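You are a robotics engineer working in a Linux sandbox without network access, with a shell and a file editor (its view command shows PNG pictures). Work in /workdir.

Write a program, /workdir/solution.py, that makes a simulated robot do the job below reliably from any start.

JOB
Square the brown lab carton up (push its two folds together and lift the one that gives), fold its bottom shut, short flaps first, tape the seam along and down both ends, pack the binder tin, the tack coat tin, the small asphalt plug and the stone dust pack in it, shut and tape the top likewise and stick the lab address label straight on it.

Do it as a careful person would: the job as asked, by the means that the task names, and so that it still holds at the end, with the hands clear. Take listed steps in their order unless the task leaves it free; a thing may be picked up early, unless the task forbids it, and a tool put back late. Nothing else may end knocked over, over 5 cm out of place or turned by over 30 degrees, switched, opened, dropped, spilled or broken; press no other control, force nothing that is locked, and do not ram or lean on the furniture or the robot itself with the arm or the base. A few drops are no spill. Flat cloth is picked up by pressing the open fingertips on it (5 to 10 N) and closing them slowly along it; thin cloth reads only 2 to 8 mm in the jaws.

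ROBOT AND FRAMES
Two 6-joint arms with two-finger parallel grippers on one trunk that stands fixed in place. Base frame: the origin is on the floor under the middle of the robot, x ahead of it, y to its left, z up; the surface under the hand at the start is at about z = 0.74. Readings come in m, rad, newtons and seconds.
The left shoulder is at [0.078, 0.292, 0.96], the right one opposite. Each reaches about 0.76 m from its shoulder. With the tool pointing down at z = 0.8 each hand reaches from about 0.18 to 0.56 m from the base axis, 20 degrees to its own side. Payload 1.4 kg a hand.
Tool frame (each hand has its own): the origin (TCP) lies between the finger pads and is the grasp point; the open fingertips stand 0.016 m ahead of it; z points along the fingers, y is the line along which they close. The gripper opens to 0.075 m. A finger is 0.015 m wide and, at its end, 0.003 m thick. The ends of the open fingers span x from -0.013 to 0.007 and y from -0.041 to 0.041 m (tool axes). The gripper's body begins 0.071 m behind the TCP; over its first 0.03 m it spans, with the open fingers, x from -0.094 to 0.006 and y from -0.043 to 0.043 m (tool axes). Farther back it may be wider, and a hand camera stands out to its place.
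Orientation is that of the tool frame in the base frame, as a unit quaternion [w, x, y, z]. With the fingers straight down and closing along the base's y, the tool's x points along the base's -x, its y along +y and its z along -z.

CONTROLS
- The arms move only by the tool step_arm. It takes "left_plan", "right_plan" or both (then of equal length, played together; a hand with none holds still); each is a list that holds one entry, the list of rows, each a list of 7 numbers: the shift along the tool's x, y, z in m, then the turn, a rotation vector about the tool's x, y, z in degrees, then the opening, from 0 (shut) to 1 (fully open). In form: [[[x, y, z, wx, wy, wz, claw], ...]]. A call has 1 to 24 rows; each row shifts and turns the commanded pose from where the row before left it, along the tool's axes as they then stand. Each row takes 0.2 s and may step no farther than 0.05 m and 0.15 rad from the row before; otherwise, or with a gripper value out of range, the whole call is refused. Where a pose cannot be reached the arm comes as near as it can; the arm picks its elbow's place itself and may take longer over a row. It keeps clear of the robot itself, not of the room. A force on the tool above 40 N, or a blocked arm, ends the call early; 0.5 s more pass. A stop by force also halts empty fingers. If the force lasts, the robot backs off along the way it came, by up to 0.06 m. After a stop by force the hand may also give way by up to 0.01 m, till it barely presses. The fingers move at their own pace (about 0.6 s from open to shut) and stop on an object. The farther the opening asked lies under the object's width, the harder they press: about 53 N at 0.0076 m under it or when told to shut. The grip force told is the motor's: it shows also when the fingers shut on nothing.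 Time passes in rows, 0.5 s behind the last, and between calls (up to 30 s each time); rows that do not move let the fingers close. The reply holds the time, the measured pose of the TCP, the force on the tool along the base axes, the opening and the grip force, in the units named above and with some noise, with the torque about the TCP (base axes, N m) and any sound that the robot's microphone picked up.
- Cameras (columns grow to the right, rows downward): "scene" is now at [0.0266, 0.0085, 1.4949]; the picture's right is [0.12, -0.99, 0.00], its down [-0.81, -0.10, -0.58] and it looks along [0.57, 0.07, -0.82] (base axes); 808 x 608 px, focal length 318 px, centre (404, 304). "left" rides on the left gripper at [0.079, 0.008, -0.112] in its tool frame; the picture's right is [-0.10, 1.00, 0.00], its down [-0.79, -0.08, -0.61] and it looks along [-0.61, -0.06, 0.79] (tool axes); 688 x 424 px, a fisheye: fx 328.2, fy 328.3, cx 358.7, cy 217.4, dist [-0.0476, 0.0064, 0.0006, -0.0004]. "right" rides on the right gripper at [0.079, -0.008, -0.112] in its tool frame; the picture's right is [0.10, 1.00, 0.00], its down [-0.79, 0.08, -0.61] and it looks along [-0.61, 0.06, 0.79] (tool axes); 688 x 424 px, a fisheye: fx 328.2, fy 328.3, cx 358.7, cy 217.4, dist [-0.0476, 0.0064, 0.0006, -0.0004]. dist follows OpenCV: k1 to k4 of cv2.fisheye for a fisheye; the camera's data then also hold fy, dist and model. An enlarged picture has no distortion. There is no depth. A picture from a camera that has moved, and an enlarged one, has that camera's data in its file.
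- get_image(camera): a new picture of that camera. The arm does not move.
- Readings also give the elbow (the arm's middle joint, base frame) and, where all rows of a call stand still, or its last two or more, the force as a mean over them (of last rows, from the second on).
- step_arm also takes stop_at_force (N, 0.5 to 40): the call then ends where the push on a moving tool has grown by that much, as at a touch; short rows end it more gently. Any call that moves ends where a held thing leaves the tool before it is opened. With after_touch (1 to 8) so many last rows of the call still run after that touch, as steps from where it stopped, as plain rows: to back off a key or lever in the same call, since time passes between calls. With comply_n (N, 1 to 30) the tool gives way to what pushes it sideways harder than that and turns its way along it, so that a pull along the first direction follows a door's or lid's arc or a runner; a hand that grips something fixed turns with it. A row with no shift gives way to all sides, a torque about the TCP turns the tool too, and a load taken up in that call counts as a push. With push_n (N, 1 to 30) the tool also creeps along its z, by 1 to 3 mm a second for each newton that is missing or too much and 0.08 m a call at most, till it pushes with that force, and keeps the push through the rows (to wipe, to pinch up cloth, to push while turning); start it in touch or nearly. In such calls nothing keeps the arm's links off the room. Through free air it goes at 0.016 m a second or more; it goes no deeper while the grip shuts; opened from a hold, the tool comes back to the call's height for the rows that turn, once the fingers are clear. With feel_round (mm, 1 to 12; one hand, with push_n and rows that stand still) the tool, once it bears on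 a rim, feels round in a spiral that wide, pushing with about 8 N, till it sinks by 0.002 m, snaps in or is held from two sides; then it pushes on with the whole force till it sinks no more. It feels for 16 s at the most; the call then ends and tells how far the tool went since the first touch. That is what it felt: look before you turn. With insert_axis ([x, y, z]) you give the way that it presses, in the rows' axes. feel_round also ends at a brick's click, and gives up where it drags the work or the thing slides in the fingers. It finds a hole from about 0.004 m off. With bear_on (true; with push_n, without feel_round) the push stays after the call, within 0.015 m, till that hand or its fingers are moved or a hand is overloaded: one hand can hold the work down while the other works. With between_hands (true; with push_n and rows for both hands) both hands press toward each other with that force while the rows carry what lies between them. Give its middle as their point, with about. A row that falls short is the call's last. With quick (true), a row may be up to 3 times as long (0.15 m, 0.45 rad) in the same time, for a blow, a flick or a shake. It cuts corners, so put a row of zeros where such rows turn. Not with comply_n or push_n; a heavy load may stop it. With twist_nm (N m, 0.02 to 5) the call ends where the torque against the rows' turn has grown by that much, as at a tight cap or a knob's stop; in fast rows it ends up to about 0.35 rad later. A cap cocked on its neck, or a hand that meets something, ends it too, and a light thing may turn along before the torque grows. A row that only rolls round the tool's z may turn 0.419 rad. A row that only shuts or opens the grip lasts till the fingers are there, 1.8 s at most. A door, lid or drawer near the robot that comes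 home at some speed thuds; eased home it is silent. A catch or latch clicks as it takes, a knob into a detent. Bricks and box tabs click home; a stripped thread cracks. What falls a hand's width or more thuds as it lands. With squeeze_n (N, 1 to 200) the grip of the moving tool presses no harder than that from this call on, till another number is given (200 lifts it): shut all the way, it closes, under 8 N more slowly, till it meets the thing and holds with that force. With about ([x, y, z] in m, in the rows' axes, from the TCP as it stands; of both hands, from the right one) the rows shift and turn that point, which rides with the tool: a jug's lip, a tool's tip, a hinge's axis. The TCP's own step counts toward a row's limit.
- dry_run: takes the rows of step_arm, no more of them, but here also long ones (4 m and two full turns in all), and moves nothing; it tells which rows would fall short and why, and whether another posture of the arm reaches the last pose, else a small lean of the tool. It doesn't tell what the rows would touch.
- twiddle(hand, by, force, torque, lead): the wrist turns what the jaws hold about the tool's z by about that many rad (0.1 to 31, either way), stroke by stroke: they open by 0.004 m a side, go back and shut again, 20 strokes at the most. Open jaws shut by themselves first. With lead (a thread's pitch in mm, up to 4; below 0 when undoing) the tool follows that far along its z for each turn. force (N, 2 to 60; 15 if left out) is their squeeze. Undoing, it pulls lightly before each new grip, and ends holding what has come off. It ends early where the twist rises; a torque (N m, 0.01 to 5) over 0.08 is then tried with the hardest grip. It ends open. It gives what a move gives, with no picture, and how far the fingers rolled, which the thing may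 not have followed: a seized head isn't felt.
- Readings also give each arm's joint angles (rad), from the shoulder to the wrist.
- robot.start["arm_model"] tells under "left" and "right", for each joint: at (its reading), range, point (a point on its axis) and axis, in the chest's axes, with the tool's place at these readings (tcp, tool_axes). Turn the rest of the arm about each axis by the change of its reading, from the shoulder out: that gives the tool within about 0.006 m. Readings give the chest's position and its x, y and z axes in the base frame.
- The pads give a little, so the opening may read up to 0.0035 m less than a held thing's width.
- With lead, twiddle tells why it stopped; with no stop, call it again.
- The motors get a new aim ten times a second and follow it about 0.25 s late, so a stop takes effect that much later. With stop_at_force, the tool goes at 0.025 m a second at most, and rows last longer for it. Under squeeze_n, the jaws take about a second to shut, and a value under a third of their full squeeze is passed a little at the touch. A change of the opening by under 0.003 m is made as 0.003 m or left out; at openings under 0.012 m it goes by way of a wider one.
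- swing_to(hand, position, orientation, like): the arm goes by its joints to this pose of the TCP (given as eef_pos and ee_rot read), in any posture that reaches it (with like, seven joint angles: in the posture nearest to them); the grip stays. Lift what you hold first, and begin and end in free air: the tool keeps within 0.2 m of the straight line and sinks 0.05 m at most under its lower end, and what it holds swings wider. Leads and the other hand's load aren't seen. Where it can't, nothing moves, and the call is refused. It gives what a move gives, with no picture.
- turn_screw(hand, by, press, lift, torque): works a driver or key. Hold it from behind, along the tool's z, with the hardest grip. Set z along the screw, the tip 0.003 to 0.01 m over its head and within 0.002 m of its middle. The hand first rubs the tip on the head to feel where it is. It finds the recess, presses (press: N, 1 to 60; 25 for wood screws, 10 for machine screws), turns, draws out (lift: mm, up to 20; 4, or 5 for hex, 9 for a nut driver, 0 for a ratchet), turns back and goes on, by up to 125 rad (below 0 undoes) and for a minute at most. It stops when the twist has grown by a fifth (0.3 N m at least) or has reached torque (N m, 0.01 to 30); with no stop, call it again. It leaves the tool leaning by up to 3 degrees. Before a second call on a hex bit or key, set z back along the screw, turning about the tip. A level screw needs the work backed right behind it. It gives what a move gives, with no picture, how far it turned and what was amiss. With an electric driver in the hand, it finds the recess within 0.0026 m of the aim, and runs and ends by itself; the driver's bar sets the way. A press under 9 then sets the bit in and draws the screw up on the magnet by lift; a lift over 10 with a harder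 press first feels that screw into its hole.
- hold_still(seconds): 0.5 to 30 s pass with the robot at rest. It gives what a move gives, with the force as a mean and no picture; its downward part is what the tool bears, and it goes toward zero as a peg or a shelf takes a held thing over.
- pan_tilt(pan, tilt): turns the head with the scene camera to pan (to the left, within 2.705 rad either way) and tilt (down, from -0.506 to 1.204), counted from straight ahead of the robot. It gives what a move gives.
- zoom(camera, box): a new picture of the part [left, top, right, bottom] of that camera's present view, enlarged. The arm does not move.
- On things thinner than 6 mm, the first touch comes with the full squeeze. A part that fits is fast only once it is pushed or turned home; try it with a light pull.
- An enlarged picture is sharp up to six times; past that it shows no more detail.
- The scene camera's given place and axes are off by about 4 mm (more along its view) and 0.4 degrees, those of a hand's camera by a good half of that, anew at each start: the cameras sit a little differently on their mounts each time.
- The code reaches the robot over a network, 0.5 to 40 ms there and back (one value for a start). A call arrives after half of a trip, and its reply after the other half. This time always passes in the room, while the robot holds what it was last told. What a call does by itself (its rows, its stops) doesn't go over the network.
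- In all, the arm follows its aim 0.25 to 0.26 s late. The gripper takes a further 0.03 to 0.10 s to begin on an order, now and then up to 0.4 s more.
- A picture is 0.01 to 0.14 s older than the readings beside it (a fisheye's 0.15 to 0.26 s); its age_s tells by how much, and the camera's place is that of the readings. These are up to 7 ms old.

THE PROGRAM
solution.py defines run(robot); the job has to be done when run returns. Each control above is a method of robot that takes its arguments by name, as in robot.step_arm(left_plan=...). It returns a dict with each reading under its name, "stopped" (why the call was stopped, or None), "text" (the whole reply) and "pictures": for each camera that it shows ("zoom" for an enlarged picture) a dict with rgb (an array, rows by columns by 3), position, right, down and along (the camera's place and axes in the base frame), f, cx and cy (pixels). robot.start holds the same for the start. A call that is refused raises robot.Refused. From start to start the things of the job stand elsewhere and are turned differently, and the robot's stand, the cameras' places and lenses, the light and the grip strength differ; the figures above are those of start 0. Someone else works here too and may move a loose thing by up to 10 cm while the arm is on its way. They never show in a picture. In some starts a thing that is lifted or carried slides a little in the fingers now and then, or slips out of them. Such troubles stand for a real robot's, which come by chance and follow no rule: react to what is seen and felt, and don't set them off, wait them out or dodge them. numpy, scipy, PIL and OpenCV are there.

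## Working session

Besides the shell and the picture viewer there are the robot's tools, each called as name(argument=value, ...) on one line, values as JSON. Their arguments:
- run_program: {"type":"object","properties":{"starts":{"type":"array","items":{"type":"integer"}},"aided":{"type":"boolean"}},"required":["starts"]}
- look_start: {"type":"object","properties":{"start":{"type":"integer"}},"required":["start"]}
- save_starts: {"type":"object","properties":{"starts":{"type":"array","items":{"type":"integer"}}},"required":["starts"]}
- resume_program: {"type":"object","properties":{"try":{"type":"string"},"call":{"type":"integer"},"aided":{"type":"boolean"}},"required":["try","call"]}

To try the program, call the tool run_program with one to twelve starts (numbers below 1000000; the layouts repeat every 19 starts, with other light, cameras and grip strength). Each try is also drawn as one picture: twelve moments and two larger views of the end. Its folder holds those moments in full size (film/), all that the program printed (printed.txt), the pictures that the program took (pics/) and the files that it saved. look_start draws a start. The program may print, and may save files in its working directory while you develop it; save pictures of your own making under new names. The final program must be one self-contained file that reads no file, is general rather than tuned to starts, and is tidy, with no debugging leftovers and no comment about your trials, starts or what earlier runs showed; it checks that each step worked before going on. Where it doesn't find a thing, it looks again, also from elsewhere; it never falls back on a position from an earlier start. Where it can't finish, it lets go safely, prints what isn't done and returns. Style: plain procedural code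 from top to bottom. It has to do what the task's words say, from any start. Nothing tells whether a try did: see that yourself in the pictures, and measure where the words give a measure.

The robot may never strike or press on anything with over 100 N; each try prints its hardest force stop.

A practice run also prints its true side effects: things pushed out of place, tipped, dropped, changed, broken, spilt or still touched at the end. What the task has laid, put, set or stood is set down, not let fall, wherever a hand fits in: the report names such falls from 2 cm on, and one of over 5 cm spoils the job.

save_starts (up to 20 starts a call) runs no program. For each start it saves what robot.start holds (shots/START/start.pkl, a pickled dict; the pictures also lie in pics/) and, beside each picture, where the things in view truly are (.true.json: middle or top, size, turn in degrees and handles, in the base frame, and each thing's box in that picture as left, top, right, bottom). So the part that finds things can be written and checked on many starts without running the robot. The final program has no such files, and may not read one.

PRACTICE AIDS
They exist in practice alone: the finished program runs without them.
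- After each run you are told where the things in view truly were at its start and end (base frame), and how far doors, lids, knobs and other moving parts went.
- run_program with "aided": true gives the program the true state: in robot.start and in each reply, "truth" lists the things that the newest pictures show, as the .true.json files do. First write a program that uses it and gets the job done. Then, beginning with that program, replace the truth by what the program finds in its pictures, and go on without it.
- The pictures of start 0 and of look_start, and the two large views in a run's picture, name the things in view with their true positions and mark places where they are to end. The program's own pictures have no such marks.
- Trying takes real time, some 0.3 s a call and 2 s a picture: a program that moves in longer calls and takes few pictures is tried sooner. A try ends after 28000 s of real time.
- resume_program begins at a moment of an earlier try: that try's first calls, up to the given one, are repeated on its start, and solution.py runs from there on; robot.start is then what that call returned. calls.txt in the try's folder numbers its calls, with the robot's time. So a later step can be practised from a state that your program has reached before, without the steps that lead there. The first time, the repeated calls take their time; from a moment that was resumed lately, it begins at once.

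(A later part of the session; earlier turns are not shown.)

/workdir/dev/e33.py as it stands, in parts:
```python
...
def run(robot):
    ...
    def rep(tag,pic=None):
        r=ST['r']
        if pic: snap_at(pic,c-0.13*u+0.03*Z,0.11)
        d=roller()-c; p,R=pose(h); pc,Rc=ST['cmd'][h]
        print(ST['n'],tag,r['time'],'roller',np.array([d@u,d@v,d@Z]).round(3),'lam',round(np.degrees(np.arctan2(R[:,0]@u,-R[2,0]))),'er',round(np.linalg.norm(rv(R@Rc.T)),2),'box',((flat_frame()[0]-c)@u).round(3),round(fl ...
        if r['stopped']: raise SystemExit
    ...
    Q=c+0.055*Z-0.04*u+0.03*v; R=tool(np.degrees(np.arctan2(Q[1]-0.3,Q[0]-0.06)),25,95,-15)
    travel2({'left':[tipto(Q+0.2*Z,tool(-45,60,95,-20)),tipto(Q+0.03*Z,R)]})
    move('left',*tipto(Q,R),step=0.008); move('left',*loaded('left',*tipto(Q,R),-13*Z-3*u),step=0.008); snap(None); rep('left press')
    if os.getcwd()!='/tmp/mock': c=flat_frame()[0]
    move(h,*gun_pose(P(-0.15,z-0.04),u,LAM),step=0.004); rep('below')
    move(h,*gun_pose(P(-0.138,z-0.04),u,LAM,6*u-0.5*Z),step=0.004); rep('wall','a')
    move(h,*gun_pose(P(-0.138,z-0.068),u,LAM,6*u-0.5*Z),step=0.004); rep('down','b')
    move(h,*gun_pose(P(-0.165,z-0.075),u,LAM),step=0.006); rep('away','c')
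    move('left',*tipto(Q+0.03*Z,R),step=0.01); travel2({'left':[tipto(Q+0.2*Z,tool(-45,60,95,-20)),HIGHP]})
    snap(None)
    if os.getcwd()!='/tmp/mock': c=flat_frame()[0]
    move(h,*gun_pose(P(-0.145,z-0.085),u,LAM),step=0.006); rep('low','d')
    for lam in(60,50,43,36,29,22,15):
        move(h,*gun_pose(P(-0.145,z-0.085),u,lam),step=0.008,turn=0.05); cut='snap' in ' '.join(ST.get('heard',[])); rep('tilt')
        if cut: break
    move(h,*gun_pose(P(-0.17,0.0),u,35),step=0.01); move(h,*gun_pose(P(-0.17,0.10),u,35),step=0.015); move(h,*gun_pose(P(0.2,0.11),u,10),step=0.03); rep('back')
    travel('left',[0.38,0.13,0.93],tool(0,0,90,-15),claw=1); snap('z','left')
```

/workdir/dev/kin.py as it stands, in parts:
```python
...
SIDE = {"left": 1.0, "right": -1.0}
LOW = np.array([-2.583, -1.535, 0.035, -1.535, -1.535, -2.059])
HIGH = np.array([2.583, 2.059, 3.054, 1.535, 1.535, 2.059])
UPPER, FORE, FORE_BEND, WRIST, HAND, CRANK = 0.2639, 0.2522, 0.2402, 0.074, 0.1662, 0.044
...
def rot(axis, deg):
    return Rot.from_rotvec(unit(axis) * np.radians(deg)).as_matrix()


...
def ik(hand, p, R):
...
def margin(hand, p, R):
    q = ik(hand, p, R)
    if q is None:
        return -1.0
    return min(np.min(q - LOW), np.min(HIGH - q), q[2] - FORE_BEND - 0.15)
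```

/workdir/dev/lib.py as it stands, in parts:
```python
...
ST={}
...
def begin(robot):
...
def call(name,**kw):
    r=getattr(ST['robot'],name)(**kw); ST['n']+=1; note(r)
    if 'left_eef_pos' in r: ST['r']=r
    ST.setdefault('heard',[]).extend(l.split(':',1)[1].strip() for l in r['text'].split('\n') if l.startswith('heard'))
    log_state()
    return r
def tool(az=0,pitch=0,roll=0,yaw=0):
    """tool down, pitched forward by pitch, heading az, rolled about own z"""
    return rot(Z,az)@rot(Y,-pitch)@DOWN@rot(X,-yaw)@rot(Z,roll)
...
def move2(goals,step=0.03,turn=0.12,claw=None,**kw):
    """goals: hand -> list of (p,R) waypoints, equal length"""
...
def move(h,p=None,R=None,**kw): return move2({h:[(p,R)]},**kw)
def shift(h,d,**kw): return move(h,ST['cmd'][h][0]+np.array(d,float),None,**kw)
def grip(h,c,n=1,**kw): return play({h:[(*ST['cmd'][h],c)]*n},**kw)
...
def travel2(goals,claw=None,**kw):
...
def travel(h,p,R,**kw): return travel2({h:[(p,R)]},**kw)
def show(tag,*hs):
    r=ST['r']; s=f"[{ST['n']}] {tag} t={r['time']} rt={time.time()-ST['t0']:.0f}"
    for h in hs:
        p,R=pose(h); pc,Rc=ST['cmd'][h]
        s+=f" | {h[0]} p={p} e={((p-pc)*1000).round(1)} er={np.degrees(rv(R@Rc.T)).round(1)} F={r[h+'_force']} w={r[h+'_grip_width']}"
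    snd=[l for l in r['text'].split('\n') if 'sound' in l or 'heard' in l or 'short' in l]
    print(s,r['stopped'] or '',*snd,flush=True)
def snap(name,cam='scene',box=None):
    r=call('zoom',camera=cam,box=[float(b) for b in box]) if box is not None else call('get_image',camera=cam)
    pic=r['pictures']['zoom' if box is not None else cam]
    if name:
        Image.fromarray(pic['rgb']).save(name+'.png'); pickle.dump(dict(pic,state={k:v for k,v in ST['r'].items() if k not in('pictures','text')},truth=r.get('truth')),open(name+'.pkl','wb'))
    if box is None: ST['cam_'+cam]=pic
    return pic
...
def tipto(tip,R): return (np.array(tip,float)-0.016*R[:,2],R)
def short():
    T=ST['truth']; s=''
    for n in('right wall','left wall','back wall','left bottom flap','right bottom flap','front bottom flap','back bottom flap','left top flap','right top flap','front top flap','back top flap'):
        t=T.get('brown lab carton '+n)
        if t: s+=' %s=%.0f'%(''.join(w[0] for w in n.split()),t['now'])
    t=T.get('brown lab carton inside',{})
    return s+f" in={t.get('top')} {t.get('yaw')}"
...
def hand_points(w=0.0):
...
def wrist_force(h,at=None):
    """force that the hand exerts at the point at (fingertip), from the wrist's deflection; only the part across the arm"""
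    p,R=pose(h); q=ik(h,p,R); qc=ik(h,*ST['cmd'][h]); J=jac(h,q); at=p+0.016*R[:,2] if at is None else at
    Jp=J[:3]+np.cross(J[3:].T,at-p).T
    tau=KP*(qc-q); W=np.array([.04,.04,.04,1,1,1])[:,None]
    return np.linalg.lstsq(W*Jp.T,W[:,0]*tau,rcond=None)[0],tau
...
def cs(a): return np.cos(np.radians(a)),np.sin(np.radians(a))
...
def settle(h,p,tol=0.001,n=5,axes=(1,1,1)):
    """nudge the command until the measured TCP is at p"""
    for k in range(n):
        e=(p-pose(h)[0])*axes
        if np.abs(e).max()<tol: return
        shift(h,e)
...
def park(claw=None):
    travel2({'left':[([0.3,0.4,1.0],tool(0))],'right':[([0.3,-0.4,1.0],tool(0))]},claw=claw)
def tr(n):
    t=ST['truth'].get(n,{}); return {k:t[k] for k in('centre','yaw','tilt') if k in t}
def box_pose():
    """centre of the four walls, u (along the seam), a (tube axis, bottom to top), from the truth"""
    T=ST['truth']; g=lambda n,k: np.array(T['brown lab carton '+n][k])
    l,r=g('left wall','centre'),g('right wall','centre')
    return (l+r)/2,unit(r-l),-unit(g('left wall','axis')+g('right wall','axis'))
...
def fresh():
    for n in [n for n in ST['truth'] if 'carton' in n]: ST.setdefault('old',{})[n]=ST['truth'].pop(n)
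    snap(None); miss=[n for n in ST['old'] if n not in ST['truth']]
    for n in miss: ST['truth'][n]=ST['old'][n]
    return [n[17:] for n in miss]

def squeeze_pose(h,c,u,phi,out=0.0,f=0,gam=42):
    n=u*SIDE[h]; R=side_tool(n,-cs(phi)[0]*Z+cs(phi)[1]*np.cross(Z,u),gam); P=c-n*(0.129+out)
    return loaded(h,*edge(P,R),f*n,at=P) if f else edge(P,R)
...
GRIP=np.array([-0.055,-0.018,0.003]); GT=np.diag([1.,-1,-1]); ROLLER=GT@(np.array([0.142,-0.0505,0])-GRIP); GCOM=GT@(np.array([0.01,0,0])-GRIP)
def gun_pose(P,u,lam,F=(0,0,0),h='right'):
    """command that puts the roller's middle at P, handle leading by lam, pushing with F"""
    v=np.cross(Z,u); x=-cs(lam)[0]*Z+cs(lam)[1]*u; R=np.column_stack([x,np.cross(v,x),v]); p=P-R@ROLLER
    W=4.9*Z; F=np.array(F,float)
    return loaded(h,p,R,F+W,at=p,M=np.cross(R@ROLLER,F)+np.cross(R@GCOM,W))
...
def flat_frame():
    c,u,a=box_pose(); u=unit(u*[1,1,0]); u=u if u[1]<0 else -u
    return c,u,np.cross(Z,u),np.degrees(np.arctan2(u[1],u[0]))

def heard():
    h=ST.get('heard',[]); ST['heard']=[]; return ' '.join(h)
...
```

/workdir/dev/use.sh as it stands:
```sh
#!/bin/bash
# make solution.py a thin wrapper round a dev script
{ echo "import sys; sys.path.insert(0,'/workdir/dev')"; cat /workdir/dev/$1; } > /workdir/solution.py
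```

View /tmp/s.png

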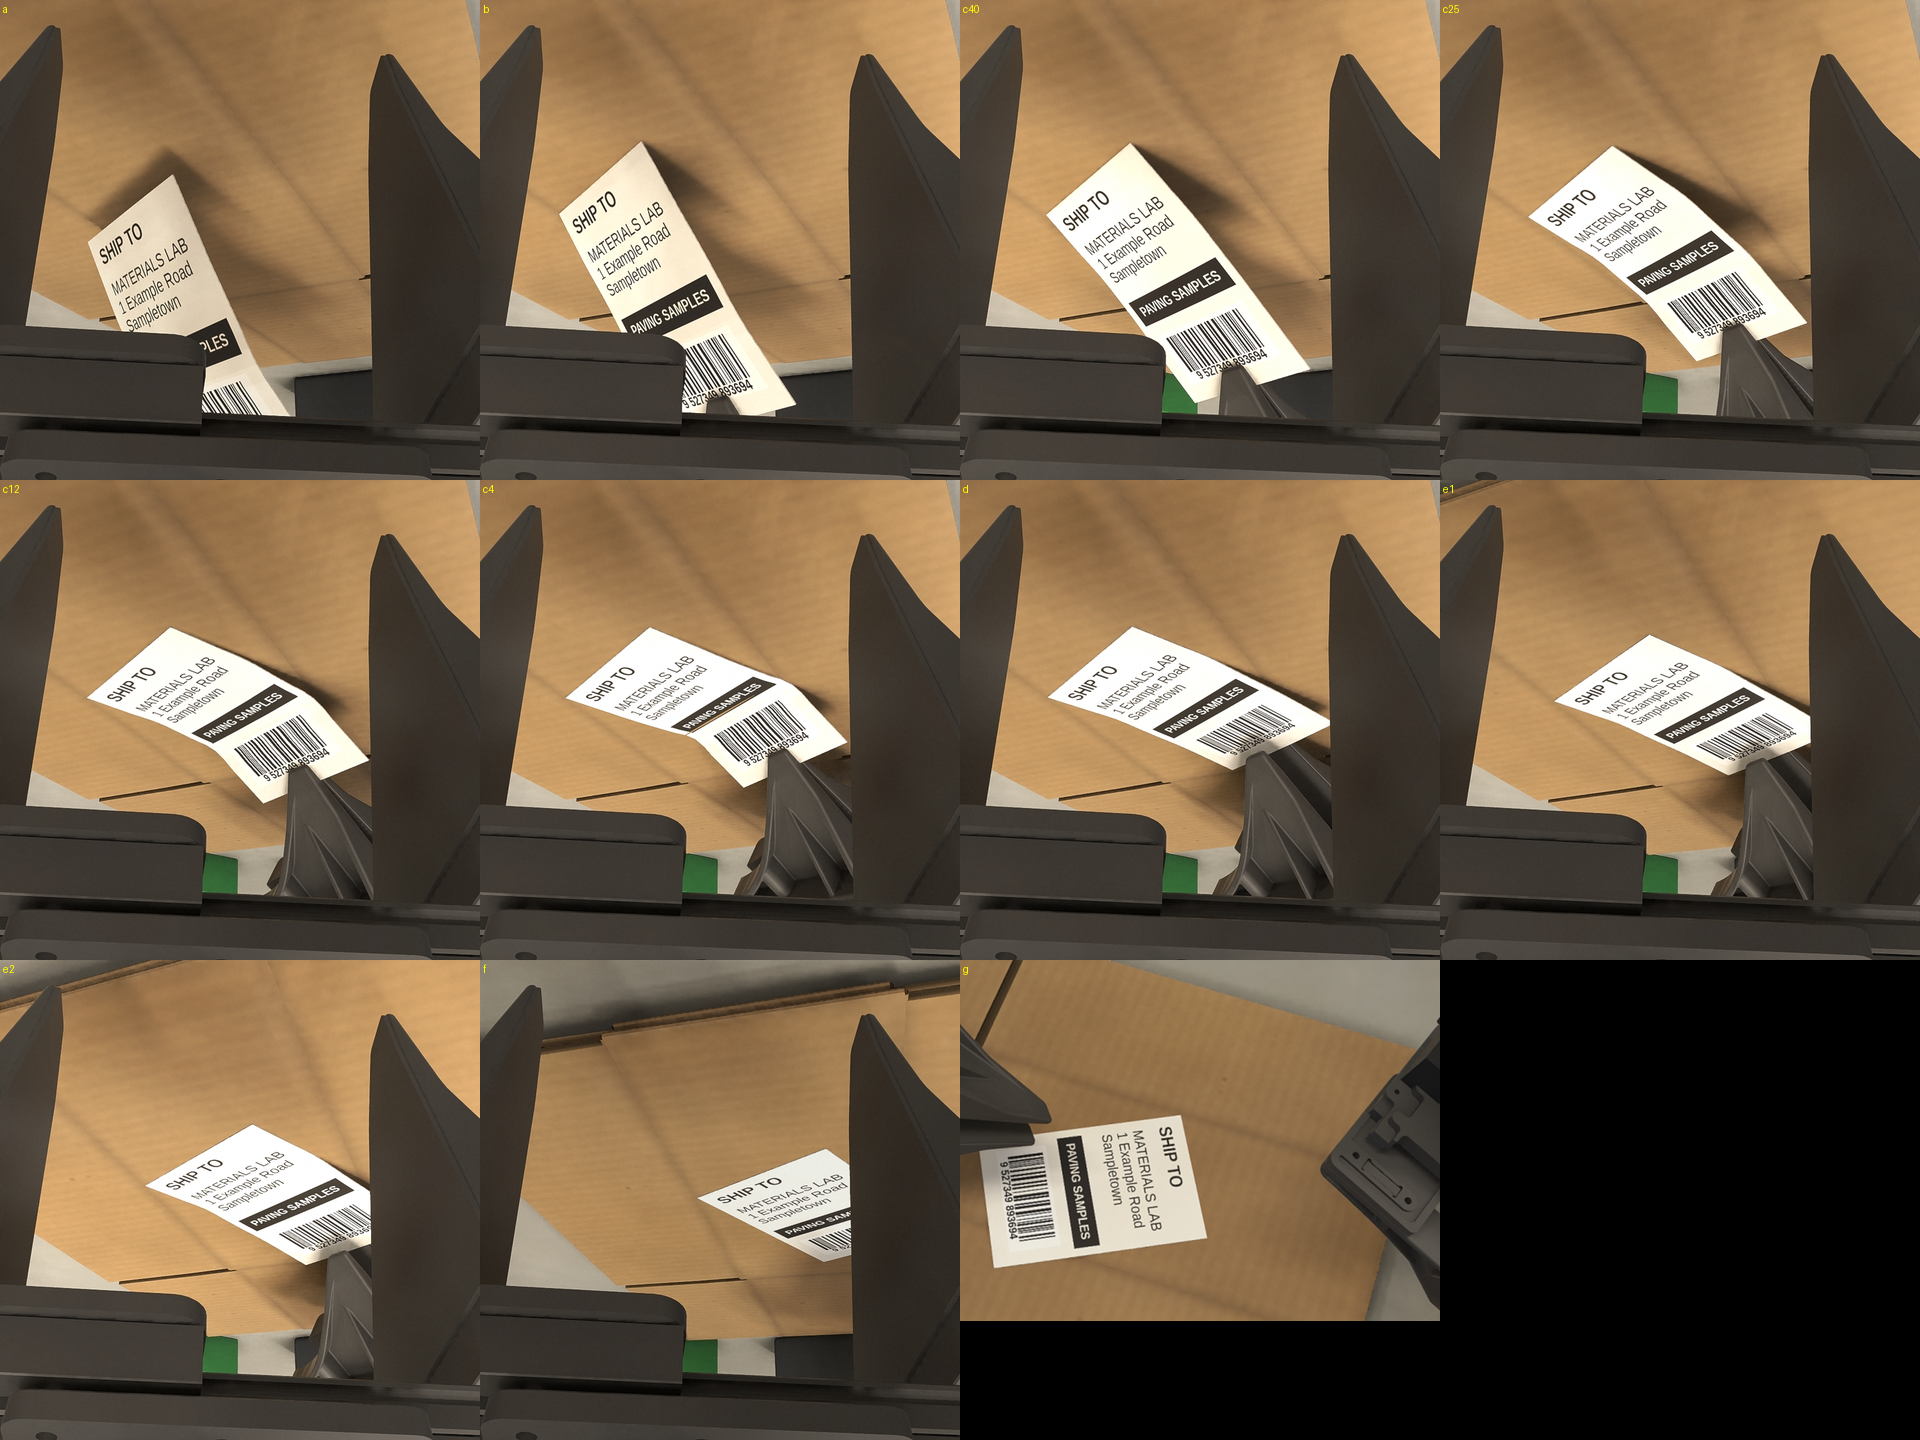

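```bash
cd /workdir
cd dev; cat > t3.py <<'E'
from lib import *
u=np.array([0,-1.,0])
for c in([0.41,-0.12,0.876],[0.41,-0.12,0.92],[0.41,-0.12,0.87],[0.45,-0.12,0.81],[0.41,-0.12,0.81]):
  for gam in(35,42,50):
    s=''
    for phi in(90,75,62,45,0,-15,-28,-40):
        P={h:squeeze_pose(h,np.array(c),u,phi,0,0,gam) for h in SIDE}
        m=min(margin(h,*P[h]) for h in SIDE)
        if m>0: m=min(m,*[margin(h,*squeeze_pose(h,np.array(c),u,phi,0,12,gam)) for h in SIDE])
        s+=' %3d:%5.2f/%5.3f'%(phi,m,min((P[h][0]+hand_points(0.075)@P[h][1].T)[:,2].min() for h in SIDE))
    print(c,gam,s)
E
python3 t3.py
```

```text
[0.41, -0.12, 0.876] 35   90:-0.23/0.810  75: 0.05/0.801  62: 0.21/0.797  45: 0.17/0.797   0:-0.02/0.827 -15:-0.04/0.814 -28:-0.06/0.805 -40:-0.23/0.799
[0.41, -0.12, 0.876] 42   90:-0.30/0.810  75: 0.03/0.804  62: 0.28/0.803  45: 0.17/0.807   0: 0.01/0.841 -15: 0.01/0.827 -28:-0.05/0.817 -40:-0.25/0.809
[0.41, -0.12, 0.876] 50   90:-0.41/0.810  75: 0.02/0.809  62: 0.26/0.811  45: 0.15/0.818   0: 0.02/0.857 -15: 0.03/0.843 -28:-0.05/0.831 -40:-0.28/0.822
[0.41, -0.12, 0.92] 35   90:-0.07/0.855  75: 0.13/0.845  62: 0.21/0.841  45: 0.17/0.841   0:-0.02/0.871 -15:-0.04/0.858 -28:-0.17/0.849 -40:-0.34/0.843
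[0.41, -0.12, 0.92] 42   90:-0.13/0.855  75: 0.21/0.848  62: 0.28/0.847  45: 0.17/0.851   0: 0.01/0.885 -15:-0.01/0.871 -28:-0.17/0.861 -40:-0.37/0.853
[0.41, -0.12, 0.92] 50   90:-0.22/0.855  75: 0.23/0.853  62: 0.26/0.855  45: 0.15/0.862   0: 0.02/0.901 -15: 0.00/0.887 -28:-0.18/0.875 -40:-0.40/0.866
[0.41, -0.12, 0.87] 35   90:-0.25/0.804  75: 0.03/0.795  62: 0.21/0.791  45: 0.17/0.791   0:-0.02/0.821 -15:-0.04/0.808 -28:-0.04/0.799 -40:-0.22/0.793
[0.41, -0.12, 0.87] 42   90:-0.32/0.804  75: 0.00/0.798  62: 0.28/0.797  45: 0.17/0.801   0: 0.01/0.835 -15: 0.01/0.821 -28:-0.03/0.811 -40:-0.24/0.803
[0.41, -0.12, 0.87] 50   90:-0.43/0.804  75:-0.01/0.803  62: 0.26/0.805  45: 0.15/0.812   0: 0.02/0.851 -15: 0.03/0.837 -28:-0.03/0.825 -40:-0.26/0.816
[0.45, -0.12, 0.81] 35   90:-0.24/0.745  75: 0.00/0.735  62: 0.23/0.731  45: 0.19/0.731   0: 0.02/0.761 -15: 0.01/0.748 -28:-0.06/0.739 -40:-0.29/0.733
[0.45, -0.12, 0.81] 42   90:-0.31/0.745  75:-0.02/0.738  62: 0.23/0.737  45: 0.20/0.741   0: 0.05/0.775 -15: 0.05/0.761 -28:-0.04/0.751 -40:-0.31/0.743
[0.45, -0.12, 0.81] 50   90:-0.42/0.745  75:-0.05/0.743  62: 0.23/0.745  45: 0.18/0.752   0: 0.06/0.791 -15: 0.08/0.777 -28:-0.04/0.765 -40:-0.36/0.756
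[0.41, -0.12, 0.81] 35   90:-0.39/0.745  75:-0.14/0.735  62: 0.09/0.731  45: 0.17/0.731   0:-0.02/0.761 -15:-0.04/0.748 -28:-0.03/0.739 -40:-0.10/0.733
[0.41, -0.12, 0.81] 42   90:-0.47/0.745  75:-0.18/0.738  62: 0.08/0.737  45: 0.17/0.741   0: 0.01/0.775 -15: 0.01/0.761 -28: 0.03/0.751 -40:-0.11/0.743
[0.41, -0.12, 0.81] 50   90:-0.59/0.745  75:-0.20/0.743  62: 0.09/0.745  45: 0.15/0.752   0: 0.02/0.791 -15: 0.03/0.777 -28: 0.07/0.765 -40:-0.13/0.756
```

```bash
cd /workdir/dev; cat > t3.py <<'E'
from lib import *
def marg(h,p,R):
    q=ik(h,p,R)
    if q is None: return -1,'R'
    m=np.r_[q-LOW,HIGH-q,q[2]-FORE_BEND-0.15]; k=m.argmin(); return m[k],('L%d'%k if k<6 else 'H%d'%(k-6) if k<12 else 'R')
for z in(0.88,0.81):
 for cx in(0.38,0.44):
  for cy in(-0.12,-0.04):
   for yaw in(-100,-90,-80):
    u=np.array([*cs(yaw),0]); s=''
    for h in SIDE:
      s+=' |'
      for phi in(75,62,30,0,-15,-28):
        c=np.array([cx,cy,z]); m,k=min(marg(h,*squeeze_pose(h,c,u,phi,0,f,45)) if ik(h,*squeeze_pose(h,c,u,phi,0,0,45)) is not None else (-1,'R') for f in(0,12)); s+=' %5.2f%-2s'%(m,k)
    print(z,cx,cy,yaw,s)
E
python3 t3.py
```

```text
0.88 0.38 -0.12 -100  |  0.13L3  0.37L5  0.28L5  0.26L5  0.27L5  0.23H3 |  0.02L3  0.18H2  0.53H2  0.65H3  0.40H3  0.19H3
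0.88 0.38 -0.12 -90  | -0.06L3  0.25L5  0.06L5 -0.02L5 -0.02L5  0.01L5 |  0.22H4  0.30H4  0.53H4  0.42H3  0.17H3 -0.03H3
0.88 0.38 -0.12 -80  | -0.21L3  0.13L5 -0.16L5 -0.31L5 -0.34L5 -0.33L5 |  0.13H4  0.25H4  0.55H4  0.19H3 -0.05H3 -0.26H3
0.88 0.38 -0.04 -100  |  0.15L3  0.50H2  0.54L5  0.54L5  0.38H3  0.09H3 | -0.38L3  0.07H2  0.36H2  0.40H5  0.40H5  0.42H5
0.88 0.38 -0.04 -90  | -0.12L3  0.28H2  0.30L5  0.29L5  0.30L5  0.32L5 |  0.01L3  0.29H2  0.58H4  0.64H5  0.43H3  0.19H3
0.88 0.38 -0.04 -80  | -0.40L3  0.06L3  0.06L5 -0.00L5  0.01L5  0.05L5 |  0.33H4  0.38H4  0.54H4  0.45H3  0.16H3 -0.08H3
0.88 0.44 -0.12 -100  |  0.32L3  0.40L5  0.34L5  0.32L5  0.30H3 -0.12H3 |  0.14L3  0.40H2  0.57H4  0.64H3  0.33H3  0.09H3
0.88 0.44 -0.12 -90  |  0.13L3  0.29L5  0.12L5  0.05L5  0.05L5  0.08L5 |  0.29H4  0.35H4  0.54H4  0.34H3  0.05H3 -0.20H3
0.88 0.44 -0.12 -80  | -0.01L3  0.18L5 -0.09L5 -0.23L5 -0.25L5 -0.24L5 |  0.17H4  0.27H4  0.54H4  0.04H3 -0.28H3 -1.00R 
0.88 0.44 -0.04 -100  |  0.35L3  0.54L5  0.57L5  0.54H3  0.16H3 -0.21H3 | -0.07L3  0.31H2  0.37H5  0.37H5  0.38H5  0.34H3
0.88 0.44 -0.04 -90  |  0.11L3  0.40L5  0.33L5  0.32L5  0.33L5  0.22H3 |  0.21L3  0.53H2  0.59H4  0.61H5  0.30H3  0.02H3
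0.88 0.44 -0.04 -80  | -0.11L3  0.26L3  0.10L5  0.04L5  0.05L5  0.08L5 |  0.35H4  0.39H4  0.54H4  0.30H3 -0.05H3 -0.38H3
0.81 0.38 -0.12 -100  | -0.10L3  0.23L3  0.28L5  0.26L5  0.27L5  0.29L5 | -0.36L3  0.22L3  0.48H2  0.67H4  0.63H3  0.40H3
0.81 0.38 -0.12 -90  | -0.34L3 -0.04L3  0.06L5 -0.02L5 -0.02L5  0.01L5 |  0.14L3  0.30H4  0.53H4  0.65H3  0.38H3  0.15H3
0.81 0.38 -0.12 -80  | -0.51L3 -0.24L3 -0.16L5 -0.31L5 -0.34L5 -0.33L5 |  0.13H4  0.25H4  0.55H4  0.39H3  0.13H3 -0.09H3
0.81 0.38 -0.04 -100  | -0.11L3  0.30L3  0.54L5  0.54L5  0.54L5  0.27H3 | -0.73L3 -0.31L3  0.32H2  0.40H5  0.40H5  0.42H5
0.81 0.38 -0.04 -90  | -0.42L3 -0.06L3  0.30L5  0.29L5  0.30L5  0.32L5 | -0.31L3  0.17L3  0.57H2  0.64H5  0.62H5  0.39H3
0.81 0.38 -0.04 -80  | -0.73L3 -0.41L3  0.06L5 -0.00L5  0.01L5  0.05L5 |  0.08L3  0.38H4  0.54H4  0.66H3  0.35H3  0.09H3
0.81 0.44 -0.12 -100  |  0.13L3  0.40L5  0.34L5  0.32L5  0.33L5  0.06H3 | -0.15L3  0.33L3  0.57H4  0.65H4  0.54H3  0.27H3
0.81 0.44 -0.12 -90  | -0.09L3  0.20L3  0.12L5  0.05L5  0.05L5  0.08L5 |  0.23L3  0.35H4  0.54H4  0.54H3  0.23H3 -0.04H3
0.81 0.44 -0.12 -80  | -0.27L3 -0.00L3 -0.09L5 -0.23L5 -0.25L5 -0.24L5 |  0.17H4  0.27H4  0.54H4  0.22H3 -0.10H3 -0.51H3
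0.81 0.44 -0.04 -100  |  0.14L3  0.53L3  0.57L5  0.57L5  0.34H3 -0.04H3 | -0.37L3  0.01L3  0.37H5  0.37H5  0.38H5  0.39H5
0.81 0.44 -0.04 -90  | -0.14L3  0.21L3  0.33L5  0.32L5  0.33L5  0.35L5 | -0.05L3  0.38L3  0.59H4  0.61H5  0.50H3  0.20H3
0.81 0.44 -0.04 -80  | -0.39L3 -0.08L3  0.10L5  0.04L5  0.05L5  0.08L5 |  0.28L3  0.39H4  0.54H4  0.49H3  0.13H3 -0.21H3
```

```bash
cd /workdir; cat >> dev/lib.py <<'E'
MOCK=os.getcwd()=='/tmp/mock' or any('mock' in a for a in sys.argv[:1])
def quarter(c,u,P0,P1,yaw1,ztop,gam=45):
    """grip at P0, turn by 90 degrees about u, set down with the grip at P1"""
    y0=np.degrees(np.arctan2(u[1],u[0])); U=lambda y:np.array([*cs(y),0]); hp=lambda h,p,y,phi,o,f: squeeze_pose(h,p,U(y),phi,o,f,gam)
    travel2({h:[hp(h,P0+0.1*Z,y0,45,0.06,0),hp(h,P0+0.02*Z,y0,62,0.03,0)] for h in SIDE},claw=1)
    A=np.r_[P0[:2],ztop]; B=np.r_[P1[:2],ztop]
    W=[(P0,y0,62,0.01,0),(P0,y0,62,0,0),(P0,y0,62,0,12),(A,y0,62,0,12)]
    move2({h:[hp(h,*w) for w in W] for h in SIDE},step=0.008); snap(None); print('lifted',box_pose(),wrist_force('left')[0],wrist_force('right')[0])
    W=[(A+(B-A)*s,y0+(yaw1-y0)*min(1,2*s),62-90*s,0,12) for s in np.linspace(0,1,19)[1:]]
    move2({h:[hp(h,*w) for w in W] for h in SIDE},step=0.015); snap(None); print('turned',box_pose()); show('','left','right')
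    W=[(P1,yaw1,-28,0,12),(P1,yaw1,-28,0,6),(P1,yaw1,-28,0,0),(P1,yaw1,-20,0.03,0),(P1+0.08*Z,yaw1,0,0.06,0)]
    move2({h:[hp(h,*w) for w in W] for h in SIDE},step=0.008); print(fresh(),box_pose(),short(),heard())
E
python3 - <<'E'
s=open('/workdir/dev/e33.py').read()
a=s.index("    move('left',*tipto(Q+0.03*Z,R),step=0.01); travel2")
s=s[:a].replace(",'a')",")").replace(",'b')",")").replace(",'c')",")")+"""    move('left',*tipto(Q+0.03*Z,R),step=0.01); travel2({'left':[tipto(Q+0.2*Z,tool(-45,60,95,-20)),HIGHP]})
    move(h,*gun_pose(P(-0.17,0.06),u,50),step=0.012); rep('up'); move(h,*gun_pose(P(-0.17,0.125),u,30),step=0.012); rep('up')
    move(h,*gun_pose(P(0.26,0.11),u,0),step=0.03); rep('back'); travel('left',[0.3,0.4,1.0],tool(0))
    G=np.array([0.41,-0.54,0.772]); R=tool(-120)
    travel(h,G+0.15*Z,R); move(h,G+0.03*Z,step=0.015); settle(h,G+0.012*Z); move(h,ST['cmd'][h][0]-0.025*Z,step=0.005); grip(h,0.8,n=3); shift(h,0.1*Z)
    travel('right',[0.3,-0.4,1.0],tool(0)); fresh(); c,u,v,yaw=flat_frame()
    if MOCK: T['red tape gun']=dict(T['red tape gun'],yaw=60,centre=G-rot(Z,60)@GRIP)
    print(tr('red tape gun'),c,yaw)
    quarter(c,u,c,np.array([0.40,-0.10,0.826]),-100,0.92); snap('a')
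    c,u,v,yaw=flat_frame()
    if MOCK: c=np.array([0.4,-0.1,0.829]); u=np.array([*cs(-100),0]); v=np.cross(Z,u)
    quarter(c,u,c+0.03*Z-0.015*v,np.array([0.43,-0.10,0.806]),-100,0.895); park(); snap('b')
"""
open('/workdir/dev/e36.py','w').write(s)
E
python3 dev/mock.py dev/e36.py 056_start9 462.2 | grep -E "MOCK|Error|Trace|!!"; dev/use.sh e36.py
```

```text
   MOCK call 26 both near 0.02
   MOCK call 27 both near 0.006
   MOCK call 29 right gun -0.002 [ 0.448  -0.5245  1.0081]
   MOCK call 30 right gun -0.01 [ 0.41  -0.54   0.892]
   MOCK call 34 right gun -0.01 [ 0.41  -0.54   0.859]
   MOCK call 35 right gun -0.011 [ 0.4066 -0.5269  0.8693]
   MOCK call 37 right gun -0.011 [ 0.3943 -0.3364  0.9714]
   MOCK call 40 right gun -0.007 [ 0.3825 -0.2213  0.9403]
   MOCK call 42 right gun -0.026 [ 0.3777 -0.2436  0.8316]
   MOCK call 49 left limit [0.4467 0.0067 0.9164] [-0.3144  1.126   0.797   1.6217 -0.929  -1.6675]
   MOCK call 49 right gun -0.006 [ 0.3944 -0.2178  0.9173]
   MOCK call 51 left limit [0.4467 0.0067 0.909 ] [-0.3144  1.1326  0.8136  1.5983 -0.929  -1.6675]
   MOCK call 51 right gun -0.036 [ 0.4105 -0.2267  0.8211]
   MOCK call 52 right gun -0.009 [ 0.397  -0.2915  0.8631]
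   MOCK call 54 right gun -0.009 [ 0.352  -0.3281  0.9263]
```

```bash
cd /workdir; sed -i "s/gun_pose(P(-0.17,0.06),u,50)/gun_pose(P(-0.175,0.01),u,35)/; s/gun_pose(P(-0.17,0.125),u,30)/gun_pose(P(-0.17,0.11),u,22)/; s/\[0.43,-0.10,0.806\]/[0.405,-0.10,0.806]/" dev/e36.py; python3 dev/mock.py dev/e36.py 056_start9 462.2 | grep -E "MOCK|Error|Trace|!!" | grep -v gun; dev/use.sh e36.py
```

```text
   MOCK call 26 both near 0.029
   MOCK call 27 both near 0.015
```

resume_program(try="056_start9", call=311, aided=true)

```text
start 9: the program ran to its end; ended at 603 s after 56 calls; force stops 0; side effects: none; picture: runs/069_start9/film.png
truly, at the start (base frame, m): binder tin middle [0.692, 0.063, 0.758], turned -178.0 degrees; brown lab carton inside top [0.415, 0.135, 0.828], turned -90.0 degrees; tack coat tin middle [0.658, -0.103, 0.758], turned 163.0 degrees; small asphalt plug middle [0.718, -0.337, 0.759], turned -10.0 degrees; stone dust pack middle [0.635, 0.306, 0.757], turned -151.0 degrees; lab address label middle [0.455, 0.38, 0.815], turned -90.0 degrees; brown lab carton back bottom flap middle [0.366, -0.035, 0.752], turned to 0.0 degrees (shut 90.0, open 0.0); brown lab carton back wall middle [0.46, -0.035, 0.752], turned to 178.0 degrees (shut 90.0, open 0.0); brown lab carton left bottom flap middle [0.37, 0.175, 0.749], turned to 0.0 degrees (shut 90.0, open 0.0); brown lab carton front bottom flap middle [0.366, 0.135, 0.742], turned to 0.0 degrees (shut 90.0, open 0.0); brown lab carton left wall middle [0.46, 0.175, 0.749], turned to 2.0 degrees (shut 90.0, open 0.0); label feeder middle [0.481, 0.38, 0.777], turned -90.0 degrees; brown lab carton back top flap middle [0.554, -0.035, 0.752], turned to 0.0 degrees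 (shut 90.0, open 0.0); red tape gun middle [0.466, -0.271, 0.769], turned 10.0 degrees; brown lab carton left top flap middle [0.55, 0.175, 0.749], turned to 0.0 degrees (shut 90.0, open 0.0); brown lab carton front top flap middle [0.554, 0.135, 0.742], turned to 0.0 degrees (shut 90.0, open 0.0)
truly, at the end (base frame, m): brown lab carton middle [0.469, -0.097, 0.792], turned -98.0 degrees; binder tin middle [0.692, 0.063, 0.758], turned -178.0 degrees; tack coat tin middle [0.658, -0.103, 0.758], turned 163.0 degrees; small asphalt plug middle [0.718, -0.337, 0.759], turned -10.0 degrees; stone dust pack middle [0.635, 0.306, 0.757], turned -151.0 degrees; lab address label middle [0.455, 0.38, 0.815], turned -90.0 degrees; brown lab carton right top flap middle [0.365, -0.213, 0.882], turned to 0.0 degrees (shut 90.0, open 0.0); red tape gun middle [0.431, -0.478, 0.769], turned 59.0 degrees; brown lab carton right wall middle [0.365, -0.213, 0.792], turned to 88.3 degrees (shut 90.0, open 0.0); label feeder middle [0.481, 0.38, 0.777], turned -90.0 degrees; brown lab carton back top flap middle [0.296, -0.078, 0.886], turned to 0.5 degrees (shut 90.0, open 0.0); brown lab carton right bottom flap middle [0.37, -0.171, 0.754], turned to 101.0 degrees (shut 90.0, open 0.0); brown lab carton front top flap middle [0.468, -0.097, 0.886], turned to 0.8 degrees (shut 90.0, open 0.0); brown lab carton back wall middle [0.296, -0.078, 0.792], turned to 91.7 degrees (shut 90.0, open 0.0); brown lab carton left top flap middle [0.399, 0.037, 0.882], turned to 1.4 degrees (shut 90.0, open 0.0); brown lab carton back bottom flap middle [0.339, -0.084, 0.742], turned to 90.6 degrees (shut 90.0, open 0.0)
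truly, parts that move: brown lab carton back bottom flap turns from 90 (shut) to 0 (open) degrees: 0 at the start, 0 to 90.7 on the way, 90.6 at the end; brown lab carton back wall turns from 90 (shut) to 0 (open) degrees: 178 at the start, 91.7 to 178 on the way, 91.7 at the end; brown lab carton left bottom flap turns from 90 (shut) to 0 (open) degrees: 0 at the start, 0 to 102.5 on the way, 98.6 at the end; brown lab carton front bottom flap turns from 90 (shut) to 0 (open) degrees: 0 at the start, 0 to 90.3 on the way, 90.2 at the end; brown lab carton left wall turns from 90 (shut) to 0 (open) degrees: 2 at the start, 2 to 88.3 on the way, 88.3 at the end; brown lab carton back top flap turns from 90 (shut) to 0 (open) degrees: 0 at the start, 0 to 0.5 on the way, 0.5 at the end; brown lab carton left top flap turns from 90 (shut) to 0 (open) degrees: 0 at the start, 0 to 2.2 on the way, 1.4 at the end; brown lab carton front top flap turns from 90 (shut) to 0 (open) degrees: 0 at the start, -2.9 to 0.9 on the way, 0.8 at the end
 -3.4]  
14 off 503.1 roller [-0.157  0.001  0.051] lam 83 er 0.03 box 0.004 -87.9 [-3.7, -17.1, -0.5]  
18 left press 510.9 roller [-0.158  0.001  0.053] lam 84 er 0.03 box 0.008 -88.2 [-1.1, -2.5, -3.5]  
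19 below 512.9 roller [-0.154 -0.003  0.025] lam 85 er 0.02 box 0.0 -88.2 [0.8, 3.0, -4.5]  
20 wall 515.6 roller [-0.132 -0.007  0.023] lam 85 er 0.11 box 0.0 -88.2 [2.0, 9.0, -4.8]  rip
21 down 517.8 roller [-0.133 -0.008  0.001] lam 85 er 0.11 box 0.0 -88.2 [-3.6, -5.8, 0.3]  rip
22 away 520.3 roller [-0.169 -0.    -0.006] lam 83 er 0.03 box 0.0 -88.2 [2.7, 8.8, -7.8]  
25 up 530.4 roller [-0.182  0.     0.012] lam 33 er 0.02 box -0.006 -87.3 [0.5, 0.0, -5.0]  
26 up 533.1 roller [-0.174  0.     0.11 ] lam 21 er 0.05 box -0.006 -87.3 [-3.6, -6.9, -8.8]  snap
27 back 537.2 roller [0.263 0.002 0.109] lam 0 er 0.15 box -0.006 -87.3 [1.3, 1.2, -0.6]  
{'centre': [0.431, -0.478, 0.769], 'yaw': 59.0, 'tilt': 0} [ 0.402  -0.1345  0.876 ] -87.28444877676785
lifted (array([ 0.397 , -0.1245,  0.919 ]), array([ 0.0631, -0.9972, -0.0394]), array([-0.02 ,  0.04 , -0.999])) [  8.8534 -23.2079  -0.9827] [-8.3646  5.5759 -1.6031]
turned (array([ 0.382 , -0.0925,  0.8955]), array([-0.0631, -0.9895,  0.1301]), array([-0.9883,  0.0799,  0.1298]))
[42]  t=571.8 rt=142 | l p=[0.4036 0.0451 0.9065] e=[-14.6  35.  -34.9] er=[10.   1.8 -2.6] F=[9.0, 10.2, -1.5] w=0.0751 | r p=[ 0.3814 -0.2355  0.9279] e=[ -1.1 -14.2 -12.4] er=[-2.5 -1.9  0.4] F=[-5.6, -9.7, -0.3] w=0.0748 
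['inside', 'back wall', 'back top flap'] (array([ 0.3885, -0.086 ,  0.8285]), array([-0.1143, -0.9934,  0.0039]), array([-0.9927,  0.1203, -0.    ]))  rw=88 lw=88 bw=92 lbf=101 rbf=103 fbf=90 bbf=91 ltf=1 rtf=0 ftf=1 btf=0 in=[0.398, -0.124, 0.964] -86.0 
lifted (array([ 0.3875, -0.0775,  0.8645]), array([-0.1379, -0.9891, -0.0512]), array([-0.9901,  0.14  ,  0.01  ])) [  7.6856 -25.3797   0.9752] [-7.0738  4.2797 -2.4401]
turned (array([ 0.3755, -0.093 ,  0.867 ]), array([-0.0669, -0.9765,  0.2048]), array([0.1104, 0.2007, 0.9734]))
[51]  t=590.8 rt=160 | l p=[0.407  0.0465 0.8809] e=[-16.1  37.  -35.7] er=[ 9.8  2.  -2.3] F=[-7.0, 10.9, -1.3] w=0.0751 | r p=[ 0.387  -0.2353  0.9045] e=[ -0.4 -14.4 -10.7] er=[-2.4 -2.   0.3] F=[-2.4, -7.9, 0.3] w=0.0748 
['inside', 'front bottom flap', 'back bottom flap'] (array([ 0.382 , -0.0875,  0.792 ]), array([-0.1342, -0.9909,  0.    ]), array([-0., -0.,  1.]))  rw=88 lw=88 bw=92 lbf=99 rbf=101 fbf=90 bbf=91 ltf=1 rtf=0 ftf=1 btf=0 in=[0.398, -0.124, 0.964] -86.0
```

```bash
cd /workdir
cat > dev/e37.py <<'E'
from lib import *
def run(robot):
    begin(robot); t=time.time(); print(t%10000); park(claw=1); call('hold_still',seconds=20); snap('a'); call('pan_tilt',pan=0.0,tilt=1.05); snap('b'); print(time.time()%10000)
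E
dev/use.sh e37.py
```

```text
(no output)
```

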